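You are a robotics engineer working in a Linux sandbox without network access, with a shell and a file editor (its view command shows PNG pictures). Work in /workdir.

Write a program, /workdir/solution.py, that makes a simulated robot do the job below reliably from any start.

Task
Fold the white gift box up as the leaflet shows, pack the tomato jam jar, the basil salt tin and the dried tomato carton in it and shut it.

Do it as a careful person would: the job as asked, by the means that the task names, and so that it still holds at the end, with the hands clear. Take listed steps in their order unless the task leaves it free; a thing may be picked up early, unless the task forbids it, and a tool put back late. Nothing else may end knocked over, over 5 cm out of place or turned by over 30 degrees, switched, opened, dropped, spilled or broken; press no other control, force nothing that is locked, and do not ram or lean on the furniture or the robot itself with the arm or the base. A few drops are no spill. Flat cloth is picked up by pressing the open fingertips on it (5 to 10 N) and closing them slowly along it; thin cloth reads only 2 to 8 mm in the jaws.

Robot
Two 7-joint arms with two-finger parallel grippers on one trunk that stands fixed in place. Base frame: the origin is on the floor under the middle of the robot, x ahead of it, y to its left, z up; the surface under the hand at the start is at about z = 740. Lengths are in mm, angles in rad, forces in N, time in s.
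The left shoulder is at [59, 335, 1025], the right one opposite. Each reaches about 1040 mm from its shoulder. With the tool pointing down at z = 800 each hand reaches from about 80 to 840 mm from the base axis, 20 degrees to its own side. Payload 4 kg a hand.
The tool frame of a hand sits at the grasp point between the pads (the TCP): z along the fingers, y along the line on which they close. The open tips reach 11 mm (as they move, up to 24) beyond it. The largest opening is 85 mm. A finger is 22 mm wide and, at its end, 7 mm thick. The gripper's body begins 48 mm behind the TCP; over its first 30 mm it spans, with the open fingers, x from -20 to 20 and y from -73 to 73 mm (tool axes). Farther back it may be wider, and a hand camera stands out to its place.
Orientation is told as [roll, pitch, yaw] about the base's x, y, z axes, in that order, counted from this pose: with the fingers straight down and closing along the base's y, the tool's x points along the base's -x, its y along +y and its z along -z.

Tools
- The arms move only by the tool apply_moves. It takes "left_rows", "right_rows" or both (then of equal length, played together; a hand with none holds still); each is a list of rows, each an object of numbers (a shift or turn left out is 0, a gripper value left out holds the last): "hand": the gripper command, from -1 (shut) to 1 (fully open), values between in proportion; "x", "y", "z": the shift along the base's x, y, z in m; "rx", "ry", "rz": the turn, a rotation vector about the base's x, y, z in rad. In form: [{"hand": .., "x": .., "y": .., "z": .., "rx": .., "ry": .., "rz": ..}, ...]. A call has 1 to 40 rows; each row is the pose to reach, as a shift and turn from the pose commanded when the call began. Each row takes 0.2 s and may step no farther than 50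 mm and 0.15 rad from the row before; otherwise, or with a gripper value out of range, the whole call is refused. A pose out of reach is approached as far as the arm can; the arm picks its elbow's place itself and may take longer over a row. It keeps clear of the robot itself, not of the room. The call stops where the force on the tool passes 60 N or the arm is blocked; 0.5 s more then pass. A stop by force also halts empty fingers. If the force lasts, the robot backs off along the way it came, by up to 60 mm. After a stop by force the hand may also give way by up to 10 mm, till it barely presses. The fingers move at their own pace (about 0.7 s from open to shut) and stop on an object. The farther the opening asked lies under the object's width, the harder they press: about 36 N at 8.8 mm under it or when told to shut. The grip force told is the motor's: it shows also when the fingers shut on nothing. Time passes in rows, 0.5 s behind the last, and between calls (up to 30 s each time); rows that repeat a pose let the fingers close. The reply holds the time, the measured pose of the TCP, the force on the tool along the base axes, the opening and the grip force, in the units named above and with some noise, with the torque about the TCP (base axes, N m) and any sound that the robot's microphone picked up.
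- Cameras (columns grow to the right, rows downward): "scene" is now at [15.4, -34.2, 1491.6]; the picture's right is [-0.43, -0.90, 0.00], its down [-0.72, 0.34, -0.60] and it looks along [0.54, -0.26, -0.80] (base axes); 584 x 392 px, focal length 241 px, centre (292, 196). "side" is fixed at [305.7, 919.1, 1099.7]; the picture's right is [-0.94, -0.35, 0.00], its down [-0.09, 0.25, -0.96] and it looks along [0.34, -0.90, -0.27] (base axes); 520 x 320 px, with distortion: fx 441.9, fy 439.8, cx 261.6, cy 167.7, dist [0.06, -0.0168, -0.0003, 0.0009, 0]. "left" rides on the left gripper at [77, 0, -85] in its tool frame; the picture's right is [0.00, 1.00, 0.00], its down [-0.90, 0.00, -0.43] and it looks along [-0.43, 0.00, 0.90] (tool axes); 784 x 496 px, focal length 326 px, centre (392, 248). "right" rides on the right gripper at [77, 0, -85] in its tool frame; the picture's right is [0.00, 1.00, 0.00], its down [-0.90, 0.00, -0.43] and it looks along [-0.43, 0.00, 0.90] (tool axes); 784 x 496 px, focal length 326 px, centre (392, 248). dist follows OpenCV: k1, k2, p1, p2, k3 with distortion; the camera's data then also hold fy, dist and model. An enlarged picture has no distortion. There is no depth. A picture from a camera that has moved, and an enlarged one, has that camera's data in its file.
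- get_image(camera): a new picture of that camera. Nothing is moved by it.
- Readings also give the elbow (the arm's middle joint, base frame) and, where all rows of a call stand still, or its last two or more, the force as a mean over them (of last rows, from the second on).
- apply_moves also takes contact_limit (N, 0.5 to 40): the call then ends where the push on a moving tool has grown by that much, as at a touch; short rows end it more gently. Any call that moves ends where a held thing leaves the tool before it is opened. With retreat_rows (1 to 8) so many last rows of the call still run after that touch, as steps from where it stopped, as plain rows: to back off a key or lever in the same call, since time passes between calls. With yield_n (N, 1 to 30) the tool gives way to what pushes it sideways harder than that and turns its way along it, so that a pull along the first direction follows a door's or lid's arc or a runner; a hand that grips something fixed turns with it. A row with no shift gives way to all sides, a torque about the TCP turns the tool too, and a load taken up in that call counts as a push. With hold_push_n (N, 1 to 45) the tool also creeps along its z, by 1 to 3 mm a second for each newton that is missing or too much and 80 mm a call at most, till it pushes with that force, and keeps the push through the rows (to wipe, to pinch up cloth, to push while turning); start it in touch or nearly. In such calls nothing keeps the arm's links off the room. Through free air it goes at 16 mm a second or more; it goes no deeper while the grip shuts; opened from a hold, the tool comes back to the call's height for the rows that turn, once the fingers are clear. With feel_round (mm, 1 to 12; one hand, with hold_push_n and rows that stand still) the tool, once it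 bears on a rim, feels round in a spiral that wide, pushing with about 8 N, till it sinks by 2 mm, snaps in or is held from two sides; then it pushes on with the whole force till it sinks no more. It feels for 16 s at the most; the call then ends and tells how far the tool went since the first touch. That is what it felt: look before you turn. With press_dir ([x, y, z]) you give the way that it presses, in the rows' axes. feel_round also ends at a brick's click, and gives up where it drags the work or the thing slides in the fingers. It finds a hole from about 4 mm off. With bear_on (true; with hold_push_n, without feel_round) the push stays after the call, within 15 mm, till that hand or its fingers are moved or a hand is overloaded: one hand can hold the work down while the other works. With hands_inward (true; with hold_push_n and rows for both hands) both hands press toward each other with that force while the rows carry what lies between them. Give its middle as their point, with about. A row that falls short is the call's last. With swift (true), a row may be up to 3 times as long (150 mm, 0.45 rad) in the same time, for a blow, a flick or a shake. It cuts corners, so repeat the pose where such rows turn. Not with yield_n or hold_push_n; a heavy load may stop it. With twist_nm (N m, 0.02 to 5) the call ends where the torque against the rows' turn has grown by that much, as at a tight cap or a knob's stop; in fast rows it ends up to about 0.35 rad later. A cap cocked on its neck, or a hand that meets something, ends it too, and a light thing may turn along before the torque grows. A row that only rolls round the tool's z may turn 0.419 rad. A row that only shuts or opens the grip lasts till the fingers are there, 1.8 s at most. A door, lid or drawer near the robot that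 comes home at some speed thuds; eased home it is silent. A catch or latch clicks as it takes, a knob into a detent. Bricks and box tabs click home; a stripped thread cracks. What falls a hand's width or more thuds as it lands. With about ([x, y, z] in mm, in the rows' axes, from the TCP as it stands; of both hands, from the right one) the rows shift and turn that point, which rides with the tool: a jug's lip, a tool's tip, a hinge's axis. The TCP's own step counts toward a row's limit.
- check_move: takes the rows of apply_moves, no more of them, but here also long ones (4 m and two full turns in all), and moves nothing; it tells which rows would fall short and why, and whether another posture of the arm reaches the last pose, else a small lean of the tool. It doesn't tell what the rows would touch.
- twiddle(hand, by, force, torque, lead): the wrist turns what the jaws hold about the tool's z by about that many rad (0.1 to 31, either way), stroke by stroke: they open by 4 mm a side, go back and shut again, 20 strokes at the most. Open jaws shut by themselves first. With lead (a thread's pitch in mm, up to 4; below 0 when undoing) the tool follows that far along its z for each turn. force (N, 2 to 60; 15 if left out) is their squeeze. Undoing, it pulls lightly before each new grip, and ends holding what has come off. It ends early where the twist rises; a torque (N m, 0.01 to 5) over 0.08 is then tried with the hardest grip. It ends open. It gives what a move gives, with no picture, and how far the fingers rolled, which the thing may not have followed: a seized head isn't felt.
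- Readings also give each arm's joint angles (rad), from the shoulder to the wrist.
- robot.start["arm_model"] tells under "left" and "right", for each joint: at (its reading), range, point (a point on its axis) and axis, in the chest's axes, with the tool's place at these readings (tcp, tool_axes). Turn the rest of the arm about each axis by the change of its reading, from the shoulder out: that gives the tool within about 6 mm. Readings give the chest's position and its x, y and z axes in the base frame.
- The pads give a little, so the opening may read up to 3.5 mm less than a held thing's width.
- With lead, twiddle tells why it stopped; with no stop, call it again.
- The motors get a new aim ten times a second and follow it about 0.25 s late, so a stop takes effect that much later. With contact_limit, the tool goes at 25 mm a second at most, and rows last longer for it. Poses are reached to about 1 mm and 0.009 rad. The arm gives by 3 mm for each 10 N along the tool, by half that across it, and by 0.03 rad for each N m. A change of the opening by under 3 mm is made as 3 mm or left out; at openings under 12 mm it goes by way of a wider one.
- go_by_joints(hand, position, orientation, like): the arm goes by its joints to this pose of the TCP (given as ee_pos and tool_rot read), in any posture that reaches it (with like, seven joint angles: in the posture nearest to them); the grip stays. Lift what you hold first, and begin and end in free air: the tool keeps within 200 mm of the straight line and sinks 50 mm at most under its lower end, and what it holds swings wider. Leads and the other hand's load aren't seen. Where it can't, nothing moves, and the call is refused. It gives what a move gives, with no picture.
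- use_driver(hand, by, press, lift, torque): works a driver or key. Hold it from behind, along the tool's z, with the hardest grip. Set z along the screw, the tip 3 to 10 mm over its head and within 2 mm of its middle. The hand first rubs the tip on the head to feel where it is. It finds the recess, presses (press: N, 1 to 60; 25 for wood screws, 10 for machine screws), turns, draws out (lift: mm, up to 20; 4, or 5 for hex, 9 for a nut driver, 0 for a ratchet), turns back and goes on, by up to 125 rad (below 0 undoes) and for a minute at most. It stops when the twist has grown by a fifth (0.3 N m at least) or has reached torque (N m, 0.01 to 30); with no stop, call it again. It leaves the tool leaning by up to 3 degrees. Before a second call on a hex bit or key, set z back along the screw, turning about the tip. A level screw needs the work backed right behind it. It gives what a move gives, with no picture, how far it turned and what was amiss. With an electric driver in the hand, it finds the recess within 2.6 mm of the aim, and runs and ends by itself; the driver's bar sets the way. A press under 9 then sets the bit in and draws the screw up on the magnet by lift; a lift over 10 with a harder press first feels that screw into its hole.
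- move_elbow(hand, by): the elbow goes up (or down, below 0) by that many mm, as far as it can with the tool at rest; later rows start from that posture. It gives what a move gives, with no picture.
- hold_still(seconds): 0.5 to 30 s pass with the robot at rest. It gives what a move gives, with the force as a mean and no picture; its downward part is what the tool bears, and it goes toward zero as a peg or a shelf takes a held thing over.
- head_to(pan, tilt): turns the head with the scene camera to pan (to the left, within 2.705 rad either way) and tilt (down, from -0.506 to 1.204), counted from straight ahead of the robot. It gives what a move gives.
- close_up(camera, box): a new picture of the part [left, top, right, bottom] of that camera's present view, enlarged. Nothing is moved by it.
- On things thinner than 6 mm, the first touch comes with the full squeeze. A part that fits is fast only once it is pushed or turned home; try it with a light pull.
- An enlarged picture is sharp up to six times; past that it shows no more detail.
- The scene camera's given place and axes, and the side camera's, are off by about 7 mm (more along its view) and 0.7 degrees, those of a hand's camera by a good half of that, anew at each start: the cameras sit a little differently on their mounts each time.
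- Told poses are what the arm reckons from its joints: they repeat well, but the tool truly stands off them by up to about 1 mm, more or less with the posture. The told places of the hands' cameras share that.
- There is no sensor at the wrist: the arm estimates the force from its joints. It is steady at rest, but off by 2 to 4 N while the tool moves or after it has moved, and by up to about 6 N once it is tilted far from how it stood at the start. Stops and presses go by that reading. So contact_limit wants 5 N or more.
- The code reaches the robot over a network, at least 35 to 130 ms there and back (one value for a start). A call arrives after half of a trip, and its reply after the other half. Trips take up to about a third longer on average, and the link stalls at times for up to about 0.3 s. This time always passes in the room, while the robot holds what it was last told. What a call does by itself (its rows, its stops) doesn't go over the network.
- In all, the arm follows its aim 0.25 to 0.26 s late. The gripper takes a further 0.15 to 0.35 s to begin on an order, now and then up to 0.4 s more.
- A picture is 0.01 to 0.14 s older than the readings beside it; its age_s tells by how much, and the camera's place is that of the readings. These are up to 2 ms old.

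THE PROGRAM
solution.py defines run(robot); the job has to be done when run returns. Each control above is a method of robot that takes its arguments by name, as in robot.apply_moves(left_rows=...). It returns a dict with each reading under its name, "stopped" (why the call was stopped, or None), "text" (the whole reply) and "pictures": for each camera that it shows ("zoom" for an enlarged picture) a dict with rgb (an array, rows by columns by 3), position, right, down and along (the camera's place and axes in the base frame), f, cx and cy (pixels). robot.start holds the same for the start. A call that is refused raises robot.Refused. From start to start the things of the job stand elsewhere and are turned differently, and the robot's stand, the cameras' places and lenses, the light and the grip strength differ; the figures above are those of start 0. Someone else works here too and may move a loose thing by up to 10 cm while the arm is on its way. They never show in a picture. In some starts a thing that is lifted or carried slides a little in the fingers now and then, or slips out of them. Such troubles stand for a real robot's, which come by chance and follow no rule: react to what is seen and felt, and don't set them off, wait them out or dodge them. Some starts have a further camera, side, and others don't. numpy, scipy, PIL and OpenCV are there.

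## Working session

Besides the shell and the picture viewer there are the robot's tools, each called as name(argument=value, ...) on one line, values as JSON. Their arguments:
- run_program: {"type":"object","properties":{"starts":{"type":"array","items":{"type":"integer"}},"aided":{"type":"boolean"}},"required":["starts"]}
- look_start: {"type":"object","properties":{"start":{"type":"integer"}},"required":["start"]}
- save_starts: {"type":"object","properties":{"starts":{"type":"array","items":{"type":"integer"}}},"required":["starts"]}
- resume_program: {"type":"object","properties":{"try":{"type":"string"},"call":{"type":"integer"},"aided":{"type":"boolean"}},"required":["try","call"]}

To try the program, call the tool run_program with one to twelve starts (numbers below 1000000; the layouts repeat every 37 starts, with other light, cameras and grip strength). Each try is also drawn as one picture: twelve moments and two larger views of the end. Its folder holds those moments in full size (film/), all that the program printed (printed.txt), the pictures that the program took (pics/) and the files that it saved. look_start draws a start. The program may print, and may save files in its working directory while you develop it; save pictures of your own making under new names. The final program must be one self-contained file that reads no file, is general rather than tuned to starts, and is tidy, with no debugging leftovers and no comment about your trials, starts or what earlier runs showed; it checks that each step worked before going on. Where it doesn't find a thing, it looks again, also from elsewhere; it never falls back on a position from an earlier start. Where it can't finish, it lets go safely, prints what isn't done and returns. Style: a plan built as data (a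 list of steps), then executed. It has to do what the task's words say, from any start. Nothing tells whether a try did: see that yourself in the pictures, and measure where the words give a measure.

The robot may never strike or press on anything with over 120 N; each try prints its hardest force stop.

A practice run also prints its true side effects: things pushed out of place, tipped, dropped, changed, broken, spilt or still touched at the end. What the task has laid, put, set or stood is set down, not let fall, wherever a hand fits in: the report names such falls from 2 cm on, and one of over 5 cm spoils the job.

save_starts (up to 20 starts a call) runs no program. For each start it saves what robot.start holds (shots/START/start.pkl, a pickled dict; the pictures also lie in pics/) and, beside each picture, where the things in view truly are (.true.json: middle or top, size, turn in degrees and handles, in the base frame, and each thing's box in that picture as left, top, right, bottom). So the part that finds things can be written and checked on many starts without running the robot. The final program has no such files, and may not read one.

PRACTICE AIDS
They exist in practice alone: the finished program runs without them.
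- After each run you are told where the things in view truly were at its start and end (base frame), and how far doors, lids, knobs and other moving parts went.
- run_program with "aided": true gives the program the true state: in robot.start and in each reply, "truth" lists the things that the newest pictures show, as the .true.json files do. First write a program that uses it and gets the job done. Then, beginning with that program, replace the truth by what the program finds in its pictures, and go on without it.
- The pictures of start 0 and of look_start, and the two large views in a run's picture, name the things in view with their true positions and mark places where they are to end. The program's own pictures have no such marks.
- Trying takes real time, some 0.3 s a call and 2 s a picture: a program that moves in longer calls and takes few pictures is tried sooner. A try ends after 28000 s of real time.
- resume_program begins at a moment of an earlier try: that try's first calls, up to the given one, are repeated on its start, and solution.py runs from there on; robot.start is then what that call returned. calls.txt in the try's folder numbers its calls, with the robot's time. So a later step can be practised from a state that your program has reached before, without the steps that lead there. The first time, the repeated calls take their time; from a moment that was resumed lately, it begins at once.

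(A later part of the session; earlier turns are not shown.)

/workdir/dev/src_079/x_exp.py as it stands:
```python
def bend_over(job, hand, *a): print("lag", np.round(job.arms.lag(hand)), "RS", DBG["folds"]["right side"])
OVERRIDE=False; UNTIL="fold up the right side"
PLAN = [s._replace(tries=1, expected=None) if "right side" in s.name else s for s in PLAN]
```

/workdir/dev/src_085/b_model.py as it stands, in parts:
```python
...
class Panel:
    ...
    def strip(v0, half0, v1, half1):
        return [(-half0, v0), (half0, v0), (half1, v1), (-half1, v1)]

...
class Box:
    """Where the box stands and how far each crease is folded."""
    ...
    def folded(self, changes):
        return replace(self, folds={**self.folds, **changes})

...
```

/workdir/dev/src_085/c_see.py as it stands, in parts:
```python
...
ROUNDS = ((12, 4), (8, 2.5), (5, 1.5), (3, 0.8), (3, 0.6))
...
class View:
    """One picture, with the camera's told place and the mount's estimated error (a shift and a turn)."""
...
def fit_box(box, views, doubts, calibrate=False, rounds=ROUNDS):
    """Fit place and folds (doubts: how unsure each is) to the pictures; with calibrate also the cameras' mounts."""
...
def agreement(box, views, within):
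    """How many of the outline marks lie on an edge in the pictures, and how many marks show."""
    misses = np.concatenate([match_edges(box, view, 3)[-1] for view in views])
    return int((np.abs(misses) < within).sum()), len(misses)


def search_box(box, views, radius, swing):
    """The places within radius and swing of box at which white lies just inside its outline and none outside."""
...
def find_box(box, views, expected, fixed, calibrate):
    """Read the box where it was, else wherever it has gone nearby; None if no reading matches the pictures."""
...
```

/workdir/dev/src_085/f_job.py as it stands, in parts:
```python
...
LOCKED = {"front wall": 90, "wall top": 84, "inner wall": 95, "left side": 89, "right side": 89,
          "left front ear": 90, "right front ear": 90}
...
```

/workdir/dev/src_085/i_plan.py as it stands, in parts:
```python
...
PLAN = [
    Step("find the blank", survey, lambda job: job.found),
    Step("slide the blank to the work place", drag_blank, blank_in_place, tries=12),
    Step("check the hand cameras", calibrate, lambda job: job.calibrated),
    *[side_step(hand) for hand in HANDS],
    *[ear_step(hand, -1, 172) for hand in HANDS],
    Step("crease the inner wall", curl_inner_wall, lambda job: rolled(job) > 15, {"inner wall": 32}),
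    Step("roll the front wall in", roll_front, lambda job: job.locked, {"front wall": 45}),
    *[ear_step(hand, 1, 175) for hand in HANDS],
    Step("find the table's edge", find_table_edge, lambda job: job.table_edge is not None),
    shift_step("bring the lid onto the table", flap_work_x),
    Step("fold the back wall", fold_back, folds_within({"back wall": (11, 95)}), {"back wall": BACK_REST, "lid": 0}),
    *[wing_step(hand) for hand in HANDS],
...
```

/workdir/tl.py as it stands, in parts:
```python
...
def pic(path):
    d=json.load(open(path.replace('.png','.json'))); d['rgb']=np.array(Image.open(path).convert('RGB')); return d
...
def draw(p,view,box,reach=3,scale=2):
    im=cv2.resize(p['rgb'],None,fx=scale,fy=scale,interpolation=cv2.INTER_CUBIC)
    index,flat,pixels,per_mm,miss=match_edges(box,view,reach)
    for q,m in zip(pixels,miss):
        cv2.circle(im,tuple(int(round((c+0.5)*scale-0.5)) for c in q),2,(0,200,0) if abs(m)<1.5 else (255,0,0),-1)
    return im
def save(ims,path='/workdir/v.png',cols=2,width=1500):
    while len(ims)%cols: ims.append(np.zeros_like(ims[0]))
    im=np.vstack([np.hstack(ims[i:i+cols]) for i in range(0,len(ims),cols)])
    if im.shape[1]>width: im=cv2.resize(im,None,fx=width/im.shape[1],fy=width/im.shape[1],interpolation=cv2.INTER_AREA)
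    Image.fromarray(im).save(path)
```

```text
truly, at the start (base frame, mm): white gift box middle [555.0, 107.0, 741.0], turned 134.0 degrees; tomato jam jar middle [429.0, -238.0, 759.0], turned 97.0 degrees; white gift box inside top [554.0, 106.0, 743.0], turned 134.0 degrees; basil salt tin middle [826.0, -232.0, 753.0], turned -23.0 degrees; dried tomato carton middle [718.0, -126.0, 753.0], turned 85.0 degrees; white gift box right side middle [479.0, 187.0, 741.0], turned to 0.0 degrees (shut 90.0, open 0.0); white gift box front wall middle [632.0, 181.0, 741.0], turned to -0.0 degrees (shut 90.0, open 0.0); white gift box right front ear middle [557.0, 262.0, 741.0], turned to -0.0 degrees (shut 90.0, open 0.0); white gift box left lid wing middle [474.0, -110.0, 741.0], turned to 0.0 degrees (shut 90.0, open 0.0); white gift box right back ear middle [403.0, 114.0, 741.0], turned to 0.0 degrees (shut 90.0, open 0.0); white gift box back wall middle [479.0, 34.0, 741.0], turned to -0.0 degrees (shut 90.0, open 0.0); white gift box wall top middle [652.0, 200.0, 741.0], turned to -0.0 degrees (shut 90.0, open 0.0); white gift box inner wall middle [671.0, 218.0, 741.0], turned to 0.0 degrees (shut 90.0, open 0.0); white gift box left side middle [632.0, 27.0, 741.0], turned to 0.0 degrees (shut 90.0, open 0.0); white gift box left back ear middle [556.0, -45.0, 741.0], turned to 0.0 degrees (shut 90.0, open 0.0); white gift box left front ear middle [709.0, 102.0, 741.0], turned to -0.0 degrees (shut 90.0, open 0.0)
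truly, at the end (base frame, mm): white gift box middle [549.0, 167.0, 741.0], turned 90.0 degrees; tomato jam jar middle [566.0, 200.0, 762.0], turned 171.0 degrees; white gift box inside top [548.0, 167.0, 743.0], turned 90.0 degrees; basil salt tin middle [567.0, 128.0, 756.0], turned 58.0 degrees; dried tomato carton middle [503.0, 166.0, 756.0], turned 90.0 degrees; white gift box left lid wing middle [545.0, 86.0, 769.0], turned to 93.4 degrees (shut 90.0, open 0.0); white gift box right lid wing middle [545.0, 248.0, 769.0], turned to 93.1 degrees (shut 90.0, open 0.0); white gift box left side middle [549.0, 80.0, 766.0], turned to 89.6 degrees (shut 90.0, open 0.0); white gift box right side middle [550.0, 254.0, 766.0], turned to 89.4 degrees (shut 90.0, open 0.0); white gift box lid middle [542.0, 167.0, 787.0], turned to 94.0 degrees (shut 90.0, open 0.0); white gift box left back ear middle [471.0, 108.0, 766.0], turned to 89.5 degrees (shut 90.0, open 0.0); white gift box right back ear middle [471.0, 227.0, 766.0], turned to 89.6 degrees (shut 90.0, open 0.0); white gift box left front ear middle [627.0, 109.0, 766.0], turned to 89.6 degrees (shut 90.0, open 0.0); white gift box right front ear middle [628.0, 224.0, 766.0], turned to 89.6 degrees (shut 90.0, open 0.0); white gift box wall top middle [628.0, 167.0, 790.0], turned to 83.9 degrees (shut 90.0, open 0.0); white gift box lid flap middle [619.0, 167.0, 766.0], turned to 85.7 degrees (shut 90.0, open 0.0)
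truly, parts that move: white gift box right side turns from 90 (shut) to 0 (open) degrees: 0 at the start, 0 to 160.9 on the way, 89.4 at the end; white gift box front wall turns from 90 (shut) to 0 (open) degrees: -0 at the start, -0.1 to 90.6 on the way, 89.4 at the end; white gift box right front ear turns from 90 (shut) to 0 (open) degrees: -0 at the start, -77 to 168.3 on the way, 89.6 at the end; white gift box left lid wing turns from 90 (shut) to 0 (open) degrees: 0 at the start, 0 to 172 on the way, 93.4 at the end; white gift box right back ear turns from 90 (shut) to 0 (open) degrees: 0 at the start, -77 to 171.7 on the way, 89.6 at the end; white gift box back wall turns from 90 (shut) to 0 (open) degrees: -0 at the start, -2.1 to 90.5 on the way, 87.5 at the end; white gift box wall top turns from 90 (shut) to 0 (open) degrees: -0 at the start, -0 to 87.7 on the way, 83.9 at the end; white gift box inner wall turns from 90 (shut) to 0 (open) degrees: 0 at the start, 0 to 125.4 on the way, 95.2 at the end
The box is folded, packed and shut.

start 8018: the program ran to its end; ended at 757 s after 403 calls; force stops 0; side effects: none; picture: runs/086_start8018/film.png
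truly, at the start (base frame, mm): white gift box middle [598.0, 114.0, 741.0], turned 51.0 degrees; tomato jam jar middle [423.0, -32.0, 759.0], turned -132.0 degrees; white gift box inside top [596.0, 115.0, 743.0], turned 51.0 degrees; basil salt tin middle [833.0, -208.0, 753.0], turned 10.0 degrees; dried tomato carton middle [782.0, -107.0, 753.0], turned 11.0 degrees; white gift box left lid wing middle [372.0, 169.0, 741.0], turned to 0.0 degrees (shut 90.0, open 0.0); white gift box left back ear middle [446.0, 95.0, 741.0], turned to 0.0 degrees (shut 90.0, open 0.0); white gift box lid middle [438.0, 245.0, 741.0], turned to 0.0 degrees (shut 90.0, open 0.0); white gift box back wall middle [516.0, 181.0, 741.0], turned to -0.0 degrees (shut 90.0, open 0.0); white gift box lid flap middle [364.0, 306.0, 741.0], turned to 0.0 degrees (shut 90.0, open 0.0); white gift box left side middle [527.0, 28.0, 741.0], turned to 0.0 degrees (shut 90.0, open 0.0); white gift box right lid wing middle [500.0, 325.0, 741.0], turned to 0.0 degrees (shut 90.0, open 0.0); white gift box right back ear middle [587.0, 266.0, 741.0], turned to 0.0 degrees (shut 90.0, open 0.0); white gift box left front ear middle [611.0, -40.0, 741.0], turned to -0.0 degrees (shut 90.0, open 0.0); white gift box right side middle [668.0, 199.0, 741.0], turned to 0.0 degrees (shut 90.0, open 0.0); white gift box front wall middle [679.0, 47.0, 741.0], turned to -0.0 degrees (shut 90.0, open 0.0)
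truly, at the end (base frame, mm): white gift box middle [549.0, 170.0, 741.0], turned 90.0 degrees; tomato jam jar middle [567.0, 210.0, 762.0], turned -109.0 degrees; white gift box inside top [547.0, 170.0, 743.0], turned 90.0 degrees; basil salt tin middle [565.0, 139.0, 756.0], turned 91.0 degrees; dried tomato carton middle [503.0, 174.0, 756.0], turned 90.0 degrees; white gift box right lid wing middle [544.0, 251.0, 769.0], turned to 93.1 degrees (shut 90.0, open 0.0); white gift box left lid wing middle [545.0, 89.0, 769.0], turned to 93.1 degrees (shut 90.0, open 0.0); white gift box right side middle [549.0, 257.0, 766.0], turned to 89.4 degrees (shut 90.0, open 0.0); white gift box left side middle [549.0, 83.0, 766.0], turned to 90.2 degrees (shut 90.0, open 0.0); white gift box lid middle [542.0, 170.0, 788.0], turned to 93.7 degrees (shut 90.0, open 0.0); white gift box left back ear middle [471.0, 110.0, 765.0], turned to 90.1 degrees (shut 90.0, open 0.0); white gift box right back ear middle [471.0, 229.0, 766.0], turned to 90.1 degrees (shut 90.0, open 0.0); white gift box right front ear middle [627.0, 227.0, 766.0], turned to 89.6 degrees (shut 90.0, open 0.0); white gift box wall top middle [627.0, 170.0, 790.0], turned to 86.0 degrees (shut 90.0, open 0.0); white gift box left front ear middle [627.0, 113.0, 765.0], turned to 89.6 degrees (shut 90.0, open 0.0); white gift box lid flap middle [619.0, 170.0, 767.0], turned to 86.0 degrees (shut 90.0, open 0.0)
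truly, parts that move: white gift box left lid wing turns from 90 (shut) to 0 (open) degrees: 0 at the start, 0 to 172 on the way, 93.1 at the end; white gift box left back ear turns from 90 (shut) to 0 (open) degrees: 0 at the start, -71.6 to 172 on the way, 90.1 at the end; white gift box lid turns from 90 (shut) to 0 (open) degrees: 0 at the start, -1.1 to 93.7 on the way, 93.7 at the end; white gift box back wall turns from 90 (shut) to 0 (open) degrees: -0 at the start, -2.2 to 90.5 on the way, 87.5 at the end; white gift box lid flap turns from 90 (shut) to 0 (open) degrees: 0 at the start, 0 to 103.6 on the way, 86 at the end; white gift box left side turns from 90 (shut) to 0 (open) degrees: 0 at the start, 0 to 159.8 on the way, 90.2 at the end; white gift box right lid wing turns from 90 (shut) to 0 (open) degrees: 0 at the start, 0 to 172 on the way, 93.1 at the end; white gift box right back ear turns from 90 (shut) to 0 (open) degrees: 0 at the start, -77.4 to 172 on the way, 90.1 at the end
The box is folded, packed and shut.

start 8031: the program ran to its end; ended at 792 s after 403 calls; force stops 0; side effects: none; picture: runs/086_start8031/film.png
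truly, at the start (base frame, mm): white gift box middle [667.0, 118.0, 741.0], turned -7.0 degrees; tomato jam jar middle [701.0, -175.0, 759.0], turned -21.0 degrees; white gift box inside top [667.0, 120.0, 743.0], turned -7.0 degrees; basil salt tin middle [469.0, -188.0, 753.0], turned 25.0 degrees; dried tomato carton middle [564.0, -135.0, 753.0], turned -12.0 degrees; white gift box left back ear middle [570.0, 236.0, 741.0], turned to 0.0 degrees (shut 90.0, open 0.0); white gift box left side middle [557.0, 131.0, 741.0], turned to 0.0 degrees (shut 90.0, open 0.0); white gift box left lid wing middle [592.0, 338.0, 741.0], turned to 0.0 degrees (shut 90.0, open 0.0); white gift box back wall middle [679.0, 223.0, 741.0], turned to -0.0 degrees (shut 90.0, open 0.0); white gift box left front ear middle [544.0, 25.0, 741.0], turned to -0.0 degrees (shut 90.0, open 0.0); white gift box lid middle [691.0, 323.0, 741.0], turned to 0.0 degrees (shut 90.0, open 0.0); white gift box inner wall middle [647.0, -41.0, 741.0], turned to 0.0 degrees (shut 90.0, open 0.0); white gift box front wall middle [654.0, 13.0, 741.0], turned to -0.0 degrees (shut 90.0, open 0.0); white gift box wall top middle [651.0, -14.0, 741.0], turned to -0.0 degrees (shut 90.0, open 0.0); white gift box lid flap middle [703.0, 418.0, 741.0], turned to 0.0 degrees (shut 90.0, open 0.0); white gift box right back ear middle [789.0, 209.0, 741.0], turned to 0.0 degrees (shut 90.0, open 0.0)
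truly, at the end (base frame, mm): white gift box middle [550.0, 167.0, 741.0], turned 90.0 degrees; tomato jam jar middle [565.0, 205.0, 762.0], turned 34.0 degrees; white gift box inside top [548.0, 167.0, 743.0], turned 90.0 degrees; basil salt tin middle [565.0, 132.0, 756.0], turned 76.0 degrees; dried tomato carton middle [502.0, 170.0, 756.0], turned 90.0 degrees; white gift box right lid wing middle [546.0, 248.0, 770.0], turned to 93.2 degrees (shut 90.0, open 0.0); white gift box left lid wing middle [546.0, 86.0, 770.0], turned to 93.2 degrees (shut 90.0, open 0.0); white gift box right side middle [550.0, 254.0, 766.0], turned to 89.3 degrees (shut 90.0, open 0.0); white gift box left side middle [550.0, 81.0, 766.0], turned to 90.0 degrees (shut 90.0, open 0.0); white gift box lid middle [543.0, 167.0, 789.0], turned to 93.2 degrees (shut 90.0, open 0.0); white gift box left back ear middle [472.0, 108.0, 765.0], turned to 89.8 degrees (shut 90.0, open 0.0); white gift box right back ear middle [471.0, 227.0, 766.0], turned to 89.4 degrees (shut 90.0, open 0.0); white gift box right front ear middle [628.0, 225.0, 766.0], turned to 89.6 degrees (shut 90.0, open 0.0); white gift box left front ear middle [629.0, 111.0, 766.0], turned to 89.6 degrees (shut 90.0, open 0.0); white gift box wall top middle [629.0, 168.0, 790.0], turned to 81.3 degrees (shut 90.0, open 0.0); white gift box lid flap middle [620.0, 168.0, 768.0], turned to 86.5 degrees (shut 90.0, open 0.0)
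truly, parts that move: white gift box left back ear turns from 90 (shut) to 0 (open) degrees: 0 at the start, -74.8 to 171.6 on the way, 89.8 at the end; white gift box left side turns from 90 (shut) to 0 (open) degrees: 0 at the start, 0 to 160.5 on the way, 90 at the end; white gift box left lid wing turns from 90 (shut) to 0 (open) degrees: 0 at the start, 0 to 172 on the way, 93.2 at the end; white gift box back wall turns from 90 (shut) to 0 (open) degrees: -0 at the start, -1.3 to 90.5 on the way, 87.5 at the end; white gift box left front ear turns from 90 (shut) to 0 (open) degrees: -0 at the start, -74.8 to 166.8 on the way, 89.6 at the end; white gift box lid turns from 90 (shut) to 0 (open) degrees: 0 at the start, -1.2 to 93.2 on the way, 93.2 at the end; white gift box inner wall turns from 90 (shut) to 0 (open) degrees: 0 at the start, 0 to 120.2 on the way, 97.7 at the end; white gift box front wall turns from 90 (shut) to 0 (open) degrees: -0 at the start, -0 to 90.5 on the way, 89.5 at the end
The box is folded, packed and shut.

start 8034: the program ran to its end; ended at 752 s after 390 calls; force stops 0; side effects: none; picture: runs/086_start8034/film.png
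truly, at the start (base frame, mm): white gift box middle [590.0, 85.0, 741.0], turned 25.0 degrees; tomato jam jar middle [505.0, -100.0, 759.0], turned -86.0 degrees; white gift box inside top [589.0, 86.0, 743.0], turned 25.0 degrees; basil salt tin middle [596.0, -158.0, 753.0], turned 126.0 degrees; dried tomato carton middle [727.0, -184.0, 753.0], turned 127.0 degrees; white gift box left front ear middle [535.0, -59.0, 741.0], turned to -0.0 degrees (shut 90.0, open 0.0); white gift box left back ear middle [445.0, 133.0, 741.0], turned to 0.0 degrees (shut 90.0, open 0.0); white gift box left side middle [489.0, 38.0, 741.0], turned to 0.0 degrees (shut 90.0, open 0.0); white gift box inner wall middle [658.0, -60.0, 741.0], turned to 0.0 degrees (shut 90.0, open 0.0); white gift box back wall middle [545.0, 181.0, 741.0], turned to -0.0 degrees (shut 90.0, open 0.0); white gift box left lid wing middle [410.0, 232.0, 741.0], turned to 0.0 degrees (shut 90.0, open 0.0); white gift box wall top middle [646.0, -36.0, 741.0], turned to -0.0 degrees (shut 90.0, open 0.0); white gift box front wall middle [635.0, -11.0, 741.0], turned to -0.0 degrees (shut 90.0, open 0.0); white gift box lid middle [502.0, 272.0, 741.0], turned to 0.0 degrees (shut 90.0, open 0.0); white gift box right back ear middle [645.0, 227.0, 741.0], turned to 0.0 degrees (shut 90.0, open 0.0); white gift box right side middle [690.0, 132.0, 741.0], turned to 0.0 degrees (shut 90.0, open 0.0)
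truly, at the end (base frame, mm): white gift box middle [549.0, 170.0, 741.0], turned 90.0 degrees; tomato jam jar middle [566.0, 208.0, 762.0], turned -43.0 degrees; white gift box inside top [547.0, 170.0, 743.0], turned 90.0 degrees; basil salt tin middle [566.0, 137.0, 756.0], turned 178.0 degrees; dried tomato carton middle [502.0, 172.0, 756.0], turned -90.0 degrees; white gift box left lid wing middle [545.0, 89.0, 770.0], turned to 93.1 degrees (shut 90.0, open 0.0); white gift box right lid wing middle [544.0, 251.0, 770.0], turned to 92.8 degrees (shut 90.0, open 0.0); white gift box left side middle [549.0, 84.0, 766.0], turned to 90.0 degrees (shut 90.0, open 0.0); white gift box right side middle [548.0, 257.0, 766.0], turned to 89.3 degrees (shut 90.0, open 0.0); white gift box lid middle [542.0, 170.0, 788.0], turned to 93.4 degrees (shut 90.0, open 0.0); white gift box left back ear middle [471.0, 110.0, 765.0], turned to 89.9 degrees (shut 90.0, open 0.0); white gift box right back ear middle [470.0, 229.0, 766.0], turned to 89.9 degrees (shut 90.0, open 0.0); white gift box right front ear middle [627.0, 228.0, 766.0], turned to 89.6 degrees (shut 90.0, open 0.0); white gift box left front ear middle [628.0, 113.0, 766.0], turned to 89.6 degrees (shut 90.0, open 0.0); white gift box wall top middle [627.0, 171.0, 790.0], turned to 81.9 degrees (shut 90.0, open 0.0); white gift box lid flap middle [619.0, 171.0, 767.0], turned to 86.3 degrees (shut 90.0, open 0.0)
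truly, parts that move: white gift box left front ear turns from 90 (shut) to 0 (open) degrees: -0 at the start, -73.7 to 168.2 on the way, 89.6 at the end; white gift box left back ear turns from 90 (shut) to 0 (open) degrees: 0 at the start, -73.7 to 172 on the way, 89.9 at the end; white gift box left side turns from 90 (shut) to 0 (open) degrees: 0 at the start, 0 to 160.2 on the way, 90 at the end; white gift box inner wall turns from 90 (shut) to 0 (open) degrees: 0 at the start, 0 to 116.3 on the way, 97.1 at the end; white gift box back wall turns from 90 (shut) to 0 (open) degrees: -0 at the start, -1.2 to 90.5 on the way, 87.5 at the end; white gift box left lid wing turns from 90 (shut) to 0 (open) degrees: 0 at the start, 0 to 172 on the way, 93.1 at the end; white gift box wall top turns from 90 (shut) to 0 (open) degrees: -0 at the start, -0 to 84.6 on the way, 81.9 at the end; white gift box front wall turns from 90 (shut) to 0 (open) degrees: -0 at the start, -0 to 90.5 on the way, 89.5 at the end
The box is folded, packed and shut.
```

```bash
cd /workdir; d=runs/086_start8006; ls $d $d/film; ls $d/pics | grep png | tail -30 | tr '\n' ' '; sed -n 186,250p $d/calls.txt | cut -c1-150 | awk '{printf "%s %s %s | ", $1,$2,substr($4,1,5)} END {print ""}'
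```

```text
runs/086_start8006:
calls.txt
film
film.png
pics
printed.txt
solution.py

runs/086_start8006/film:
00_0s.png
01_18s.png
02_64s.png
03_90s.png
04_118s.png
05_166s.png
06_209s.png
07_297s.png
08_372s.png
09_461s.png
10_636s.png
11_673s.png
163_left.png 164_right.png 190_left.png 191_right.png 198_left.png 199_right.png 206_left.png 207_right.png 218_left.png 219_right.png 236_left.png 237_right.png 265_left.png 266_right.png 278_left.png 279_right.png 290_left.png 291_right.png 303_left.png 304_right.png 316_left.png 317_right.png 329_left.png 330_right.png 341_left.png 342_right.png 354_left.png 355_right.png 367_left.png 368_right.png 186 414.9 apply | 187 418.3 apply | 188 422.1 apply | 189 425.3 apply | 190 430.3 apply | 191 435.3 apply | 192 437.6 apply | 193 438.8 apply | 194 441.4 apply | 195 450.1 apply | 196 452.1 apply | 197 452.2 get_i | 198 452.4 get_i | 199 460.6 apply | 200 462.4 apply | 201 463.8 apply | 202 465.4 apply | 203 467.2 apply | 204 469.0 apply | 205 470.1 apply | 206 470.9 apply | 207 471.9 apply | 208 472.7 apply | 209 473.5 apply | 210 474.3 apply | 211 475.1 apply | 212 475.9 apply | 213 476.7 apply | 214 477.5 apply | 215 478.3 apply | 216 479.1 apply | 217 479.9 apply | 218 480.7 apply | 219 481.5 apply | 220 485.5 apply | 221 488.6 apply | 222 491.9 apply | 223 495.0 apply | 224 495.1 get_i | 225 495.2 get_i | 226 499.9 apply | 227 501.9 apply | 228 503.3 apply | 229 504.7 apply | 230 506.6 apply | 231 508.4 apply | 232 509.5 apply | 233 510.5 apply | 234 512.5 apply | 235 515.5 apply | 236 515.6 get_i | 237 515.8 get_i | 238 520.5 apply | 239 523.0 apply | 240 524.4 apply | 241 525.8 apply | 242 527.4 apply | 243 529.4 apply | 244 530.8 apply | 245 531.8 apply | 246 533.8 apply | 247 536.8 apply | 248 536.9 get_i | 249 537.0 get_i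 | 250 541.9 apply | 
```

View /workdir/runs/086_start8006/film.png

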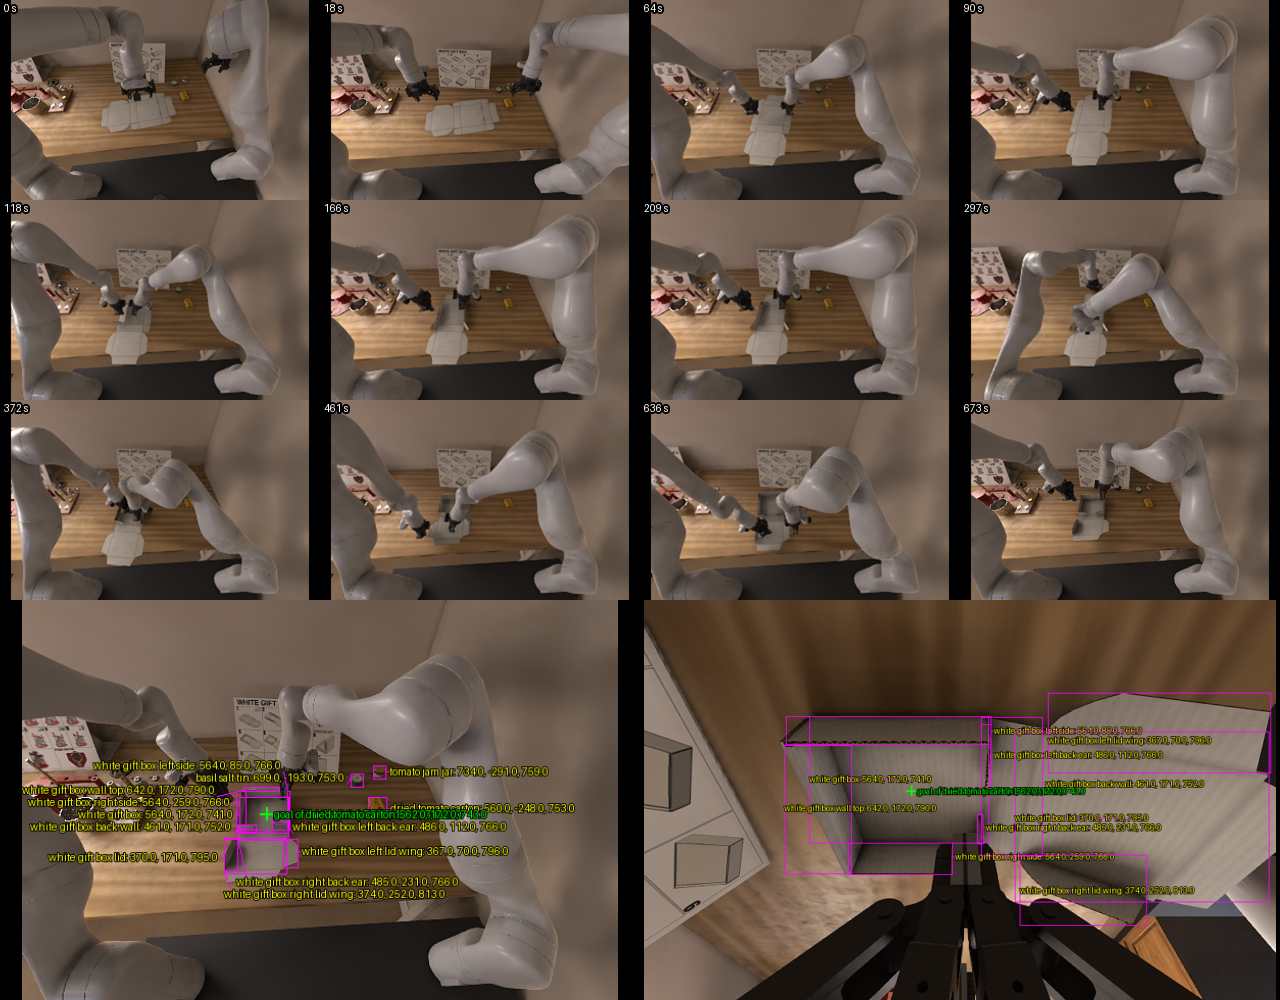

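```bash
cd /workdir; cat tl.py | head -40; sed -n '/^def fit_box/,$p' src/c_see.py; ls runs/086_start8006/pics | grep png | head -48 | tr '\n' ' '; sed -n 150,186p runs/086_start8006/calls.txt | awk '{printf "%s %s %s | ", $1,$2,substr($4,1,5)} END {print ""}'
```

```text
import pickle,json,glob,sys,os,numpy as np,cv2,time
from PIL import Image
src="".join(open(f).read() for f in sorted(glob.glob('/workdir/src/[a-i]_*.py')))
exec(src)
def pic(path):
    d=json.load(open(path.replace('.png','.json'))); d['rgb']=np.array(Image.open(path).convert('RGB')); return d
def rundir(r): return glob.glob(f'/workdir/runs/{r[0]:03d}_start{r[1]}' if isinstance(r,tuple) else f'/workdir/runs/{int(r):03d}_*')[0]
def log(r): return pickle.load(open(rundir(r)+'/log.pkl','rb'))
def pics(r):
    """list of (n, camera, pose, folds, goods, path)"""
    L=[e for e in log(r) if e[0]=='pic']
    P=sorted(glob.glob(rundir(r)+'/pics/*.png'),key=lambda p:int(os.path.basename(p).split('_')[0]))
    return L,P[-len(L):]
def draw(p,view,box,reach=3,scale=2):
    im=cv2.resize(p['rgb'],None,fx=scale,fy=scale,interpolation=cv2.INTER_CUBIC)
    index,flat,pixels,per_mm,miss=match_edges(box,view,reach)
    for q,m in zip(pixels,miss):
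        cv2.circle(im,tuple(int(round((c+0.5)*scale-0.5)) for c in q),2,(0,200,0) if abs(m)<1.5 else (255,0,0),-1)
    return im
def save(ims,path='/workdir/v.png',cols=2,width=1500):
    while len(ims)%cols: ims.append(np.zeros_like(ims[0]))
    im=np.vstack([np.hstack(ims[i:i+cols]) for i in range(0,len(ims),cols)])
    if im.shape[1]>width: im=cv2.resize(im,None,fx=width/im.shape[1],fy=width/im.shape[1],interpolation=cv2.INTER_AREA)
    Image.fromarray(im).save(path)
def fit_box(box, views, doubts, calibrate=False, rounds=ROUNDS):
    """Fit place and folds (doubts: how unsure each is) to the pictures; with calibrate also the cameras' mounts."""
    mounts = {view.camera: view.mount for view in views} if calibrate else {}
    prior = np.r_[box.x, box.y, box.yaw, [box.folds[name] for name in doubts], np.zeros(6 * len(mounts))]
    spread = np.r_[30, 30, 15, list(doubts.values()), np.tile(MOUNT_DOUBT, len(mounts))]
    state = np.r_[prior[:3 + len(doubts)], np.ravel(list(mounts.values()))]

    def unpack(values):
        fitted = Box(*values[:3], {**box.folds, **dict(zip(doubts, values[3:]))})
        return fitted, dict(zip(mounts, values[3 + len(doubts):].reshape(-1, 6)))

    def misfit(values, matches):
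        fitted, tried = unpack(values)
        placed = fitted.placings()
        return np.concatenate([
            ((view.project(in_room(placed, index, flat), tried.get(view.camera)) - pixels) * per_mm).sum(1)
            / (per_mm ** 2).sum(1) - miss for view, (index, flat, pixels, per_mm, miss) in zip(views, matches)])

    for reach, scale in rounds:
        matches = [match_edges(unpack(state)[0], view, reach) for view in views]
        matches = [[column[np.isfinite(match[-1])] for column in match] for match in matches]
        errors = misfit(state, matches)
        slopes = np.column_stack([(misfit(state + nudge, matches) - errors) * 100 for nudge in np.diag(spread / 100)])
        offset, step = (state - prior) / spread, np.zeros(len(state))
        for _ in range(6):
            weights = 1 / (scale ** 2 + (errors + slopes @ step) ** 2) / 2
            step = -np.linalg.solve((slopes.T * weights) @ slopes + np.eye(len(state)), (slopes.T * weights) @ errors + offset)
        state = state + step * spread
        for camera, mount in unpack(state)[1].items():
            mounts[camera][:] = mount
    return unpack(state)[0]


def agreement(box, views, within):
    """How many of the outline marks lie on an edge in the pictures, and how many marks show."""
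    misses = np.concatenate([match_edges(box, view, 3)[-1] for view in views])
    return int((np.abs(misses) < within).sum()), len(misses)


def search_box(box, views, radius, swing):
    """The places within radius and swing of box at which white lies just inside its outline and none outside."""
    offsets = np.arange(-radius, radius + 1, 12.0)
    shifts = np.stack(np.meshgrid(offsets, offsets, [0]), -1).reshape(-1, 1, 3)
    found = []
    for yaw in box.yaw + np.arange(-swing, swing + 1, 4.0):
        turned = replace(box, yaw=yaw)
        placed = turned.placings()
        score = 0
        for view in views:
            index, flat, out = outline_marks(placed, view.eye(), 25)
            points = in_room(placed, index, flat)
            sides = [view.project(points + s * 8 * out + shifts) for s in (-1, 1)]
            shown = view.read(view.free, sides[0], 0) * view.read(view.free, sides[1], 0)
            score = score + (shown * (view.read(view.white, sides[0], 0) - view.read(view.white, sides[1], 0))).sum(1)
        best = score.argmax()
        found.append((score[best], replace(turned, x=box.x + shifts[best, 0, 0], y=box.y + shifts[best, 0, 1])))
    return [place for _, place in sorted(found, key=lambda pair: -pair[0])[:3]]


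def fit_score(box, views):
    met, shown = agreement(box, views, 2.0)
    return met - 0.7 * (shown - met)


def scan_fold(box, views, name):
    """The box with this crease at the angle that explains the pictures best; the front wall goes with its inner wall."""
    low, high, step = SCANS.get(name, (-60 if "ear" in name else -4, 106, 4))
    tries = [{name: angle} for angle in np.arange(low, high, step)]
    if name == "front wall":
        tries = [{**front, "wall top": max(0.1 * roll, roll - 90), "inner wall": min(0.9 * roll, 90)}
                 for front in tries for roll in range(20, 181, 16)]
    return max((box.folded(changes) for changes in [{}, *tries]),
               key=lambda tried: fit_score(tried, views) - 0.03 * abs(tried.folds[name] - box.folds[name]))


def read_box(box, views, expected, fixed):
    """Fit the box to the pictures, given that the creases in expected may have gone there or anywhere else."""
    fits, expected = [], {name: angle for name, angle in expected.items() if name not in fixed}
    for start in [box.folded(expected), box] if expected else [box]:
        doubts = {name: 8 for name in CREASES if name not in fixed and (name in expected or abs(start.folds[name]) > 5)}
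        fitted = fit_box(start, views, doubts)
        for name in expected:
            fitted = scan_fold(fitted, views, name)
        fits.append(fit_box(fitted, views, doubts, rounds=ROUNDS[2:]))
    return max(fits, key=lambda fitted: fit_score(fitted, views) + 5 * (fitted is fits[0]))


def share(box, views, within=1.5):
    met, shown = agreement(box, views, within)
    return met / max(shown, 100)


def find_box(box, views, expected, fixed, calibrate):
    """Read the box where it was, else wherever it has gone nearby; None if no reading matches the pictures."""
    best = read_box(box, views, expected, fixed)
    if share(best, views) < 0.8:
        places = [fit_box(place, views, {}) for place in search_box(box.folded(expected), views, 140, 48)]
        place = max(places, key=lambda fitted: fit_score(fitted, views))
        best = max(best, read_box(replace(place, folds=box.folds), views, expected, fixed), key=partial(share, views=views))
    if calibrate:
        best = fit_box(best, views, {}, calibrate)
    return best if max(share(best, [view]) for view in views) > 0.58 else None
000_left.png 000_right.png 000_scene.png 000_side.png 001_left.png 002_right.png 003_scene.png 009_scene.png 015_left.png 016_right.png 024_left.png 025_right.png 033_left.png 034_right.png 042_left.png 043_right.png 046_left.png 047_right.png 050_left.png 051_right.png 054_left.png 055_right.png 085_left.png 086_right.png 116_left.png 117_right.png 125_left.png 126_right.png 134_left.png 135_right.png 149_left.png 150_right.png 163_left.png 164_right.png 190_left.png 191_right.png 198_left.png 199_right.png 206_left.png 207_right.png 218_left.png 219_right.png 236_left.png 237_right.png 265_left.png 266_right.png 278_left.png 279_right.png 150 324.3 apply | 151 326.7 apply | 152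 330.2 apply | 153 332.9 apply | 154 342.2 apply | 155 344.0 apply | 156 344.1 get_i | 157 344.3 get_i | 158 346.7 apply | 159 348.1 apply | 160 354.7 apply | 161 357.8 apply | 162 360.2 apply | 163 360.3 get_i | 164 360.4 get_i | 165 364.4 apply | 166 365.9 apply | 167 372.5 apply | 168 375.5 apply | 169 377.9 apply | 170 378.0 get_i | 171 378.1 get_i | 172 383.0 apply | 173 384.6 apply | 174 385.6 apply | 175 389.0 apply | 176 392.4 apply | 177 395.0 apply | 178 397.0 apply | 179 398.3 apply | 180 401.1 apply | 181 401.2 get_i | 182 401.3 get_i | 183 410.2 apply | 184 412.5 apply | 185 413.9 apply | 186 414.9 apply | 
```

```bash
cd /workdir; cat > t18.py <<'E'
from tl import *
D='runs/086_start8006/pics/'
P=lambda n,c: pic(D+f'{n:03d}_{c}.png')
mounts={c:np.zeros(6) for c in ('left','right','scene')}
V=lambda n:[View('left',P(n,'left'),mounts['left']),View('right',P(n+1,'right'),mounts['right'])]
v=V(1)+[View('scene',P(3,'scene'),mounts['scene'])]
box=search_box(Box(580,60,50),v,200,180)[0]; box=fit_box(box,v,{},calibrate=True)
box=find_box(box,V(15),{},(),True)
box=find_box(Box(485,170,90),V(42),{},(),True); print(box.x,box.y,box.yaw)
box=fit_box(box,V(46)+V(50)+V(54),{},calibrate=True,rounds=ROUNDS[:1]+ROUNDS)
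S={s.name:s for s in PLAN}
def look(n,name,lock=False,pre=None):
    global box
    if pre: box=pre(box)
    vs=V(n); box=find_box(box,vs,S[name].expected,LOCKED if lock else (),False)
    print(n,name[-18:],np.round([box.x,box.y,box.yaw],1),{k:round(box.folds[k]) for k in ('back wall','lid','flap','left wing','right wing')},agreement(box,vs,1.5))
look(85,'fold up the left side');look(116,'fold up the right side');look(125,'fold in the left front ear');look(134,'fold in the right front ear')
look(149,'crease the inner wall');look(163,'crease the inner wall');look(190,'roll the front wall in',True,lambda b:b.folded(LOCKED))
look(198,'fold in the left back ear',True);look(206,'fold in the right back ear',True)
look(218,'bring the lid onto the table',True,lambda b:replace(b,x=570,y=170,yaw=90))
look(236,'fold the back wall',True,lambda b:b.folded({'back wall':16}))
look(265,'crease the left wing',True)
pickle.dump((box.x,box.y,box.yaw,box.folds,mounts),open('dev/s8006.pkl','wb'))
ims=[draw(P(265,'left'),V(265)[0],box,scale=1),draw(P(266,'right'),V(265)[1],box,scale=1)]
for n in (278,290,303): look(n,'crease the right wing',True)
save(ims)
E
python3 t18.py
```

```text
486.7129053077228 169.71759762536212 85.7788410118722
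85 d up the left side [490.  169.4  86.4] {'back wall': 0, 'lid': 0, 'flap': 0, 'left wing': 0, 'right wing': 0} (477, 552)
116  up the right side [491.3 168.7  86.6] {'back wall': 0, 'lid': 0, 'flap': 0, 'left wing': 0, 'right wing': 0} (526, 605)
125 the left front ear [491.8 168.8  86.5] {'back wall': 0, 'lid': 0, 'flap': 0, 'left wing': 0, 'right wing': 0} (514, 587)
134 he right front ear [491.9 168.4  86.5] {'back wall': 0, 'lid': 0, 'flap': 0, 'left wing': 0, 'right wing': 0} (518, 570)
149 ase the inner wall [488.3 170.8  86. ] {'back wall': 0, 'lid': 0, 'flap': 0, 'left wing': 0, 'right wing': 0} (511, 567)
163 ase the inner wall [484.2 172.5  85.4] {'back wall': 0, 'lid': 0, 'flap': 0, 'left wing': 0, 'right wing': 0} (504, 573)
190  the front wall in [486.3 178.3  82.8] {'back wall': 0, 'lid': 0, 'flap': 0, 'left wing': 0, 'right wing': 0} (429, 469)
198  the left back ear [486.9 178.4  82.8] {'back wall': 0, 'lid': 0, 'flap': 0, 'left wing': 0, 'right wing': 0} (405, 455)
206 the right back ear [486.9 178.5  82.8] {'back wall': 0, 'lid': 0, 'flap': 0, 'left wing': 0, 'right wing': 0} (406, 451)
218 lid onto the table [569.3 169.5  90.3] {'back wall': 0, 'lid': 0, 'flap': 0, 'left wing': 0, 'right wing': 0} (420, 447)
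236 fold the back wall [563.3 171.1  90.8] {'back wall': 19, 'lid': -1, 'flap': 0, 'left wing': 0, 'right wing': 0} (348, 388)
265 ease the left wing [563.9 170.7  90.8] {'back wall': 20, 'lid': -1, 'flap': 0, 'left wing': 96, 'right wing': 0} (333, 408)
278 ase the right wing [563.5 172.6  90.9] {'back wall': 22, 'lid': -1, 'flap': 0, 'left wing': 95, 'right wing': 6} (347, 406)
290 ase the right wing [563.4 172.7  91. ] {'back wall': 23, 'lid': -1, 'flap': 0, 'left wing': 95, 'right wing': 6} (353, 399)
303 ase the right wing [563.3 172.7  91. ] {'back wall': 24, 'lid': -1, 'flap': 0, 'left wing': 95, 'right wing': 7} (342, 397)
```

```bash
cd /workdir; cat > forces.py <<'E'
import re,sys,glob,numpy as np
for d in sorted(glob.glob(f'/workdir/runs/{sys.argv[1]}*')):
    step='';best={}
    for l in open(d+'/moves.txt'):
        if l.startswith('=='): step=l[3:].strip()
        for h,f in zip('LR',re.findall(r' f\[([-\d,]+)\]',l)):
            f=np.array(list(map(int,f.split(',')))); n=np.linalg.norm(f)
            if n>int(sys.argv[2]): k=(step[-10:],h); best[k]=max(best.get(k,(0,)),(round(n),f.tolist()))
    print(d[-9:],*[f'{a}|{h} {n} {str(f).replace(" ","")};' for (a,h),(n,f) in best.items()])
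E
python3 forces.py 083 45; awk '/== crease the right wing/,/== crease the flap/' runs/083_start31/moves.txt | cut -c1-150 | sed -n 2,13p
```

```text
83_start1  left wing|R 53 [-20,9,48]; right wing|L 52 [20,3,48];
3_start27  left wing|R 52 [-20,11,47]; right wing|L 47 [18,5,43];
83_start3  left side|R 46 [-13,9,43];  left wing|R 55 [-20,12,50];
3_start31 right side|L 46 [15,12,42];  left wing|R 50 [-19,8,46]; right wing|L 59 [21,1,55]; e the flap|L 45 [6,3,45];
3_start35 right side|L 51 [17,8,47];  left wing|R 49 [-19,8,44]; right wing|L 50 [19,3,46];
start6018 right side|L 49 [13,11,46];  left wing|R 51 [-19,10,46]; right wing|L 49 [16,4,46];
221 t=469.2 fold_up:858 L[1.3,210.0,51.1] e1.5 f[0,-1,1] R[-158.4,215.4,12.2] e0.8 f[-1,-1,1] gap85/87 elb-51 box567,170,90,0
222 t=471.0 fold_up:859 L[0.9,216.0,11.9] e1.3 f[2,0,2] R[-158.1,215.4,12.6] e0.5 f[-1,-1,1] gap85/87 elb-52 box567,170,90,15
223 t=472.3 press:583 L[0.6,216.6,6.9] e10.0 f[6,1,31] R[-158.2,215.6,12.7] e0.6 f[-1,-1,1] gap86/88 elb-52 box566,170,90,18
224 t=473.7 press:589 L[0.5,216.6,6.5] e16.1 f[20,1,54] R[-158.1,215.8,12.7] e0.8 f[-1,-1,1] gap81/86 elb-52 box566,170,90,19
225 t=475.3 lift_edge:824 L[0.5,216.5,6.5] e16.1 f[20,1,54] R[-143.2,215.4,1.0] e4.4 f[-6,0,11] gap68/69 elb-39 box566,170,90,19
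226 t=477.0 lift_edge:826 L[0.5,216.5,6.5] e16.1 f[20,1,54] R[-132.7,214.7,1.0] e15.3 f[-25,0,16] gap43/55 elb-29 box566,170,90,19
227 t=478.2 lift_edge:834 L[0.5,216.5,6.5] e16.1 f[20,1,54] R[-132.7,214.7,1.1] e19.8 f[-31,0,12] gap38/53 elb-26 box566,170,90,19
228 t=478.9 lift_edge:834 L[0.5,216.5,6.5] e16.1 f[21,1,54] R[-132.7,214.7,1.1] e20.2 f[-33,0,13] gap38/53 elb-26 box566,170,90,19
229 t=479.9 lift_edge:834 L[0.5,216.5,6.5] e16.1 f[20,1,54] R[-132.6,214.8,1.1] e20.5 f[-32,-1,6] gap38/52 elb-26 box566,170,90,19
230 t=480.7 lift_edge:834 L[0.5,216.5,6.5] e16.1 f[21,1,54] R[-132.7,214.8,1.2] e21.1 f[-31,-2,2] gap38/52 elb-25 box566,170,90,19
231 t=481.4 lift_edge:834 L[0.5,216.5,6.5] e16.1 f[21,1,54] R[-132.6,214.8,2.7] e21.3 f[-30,-2,1] gap38/52 elb-26 box566,170,90,19 RW=2
232 t=482.2 lift_edge:836 L[0.5,216.5,6.5] e16.1 f[21,1,54] R[-132.5,214.9,3.7] e21.6 f[-31,-1,2] gap37/52 elb-26 box566,170,90,19 RW=4
```

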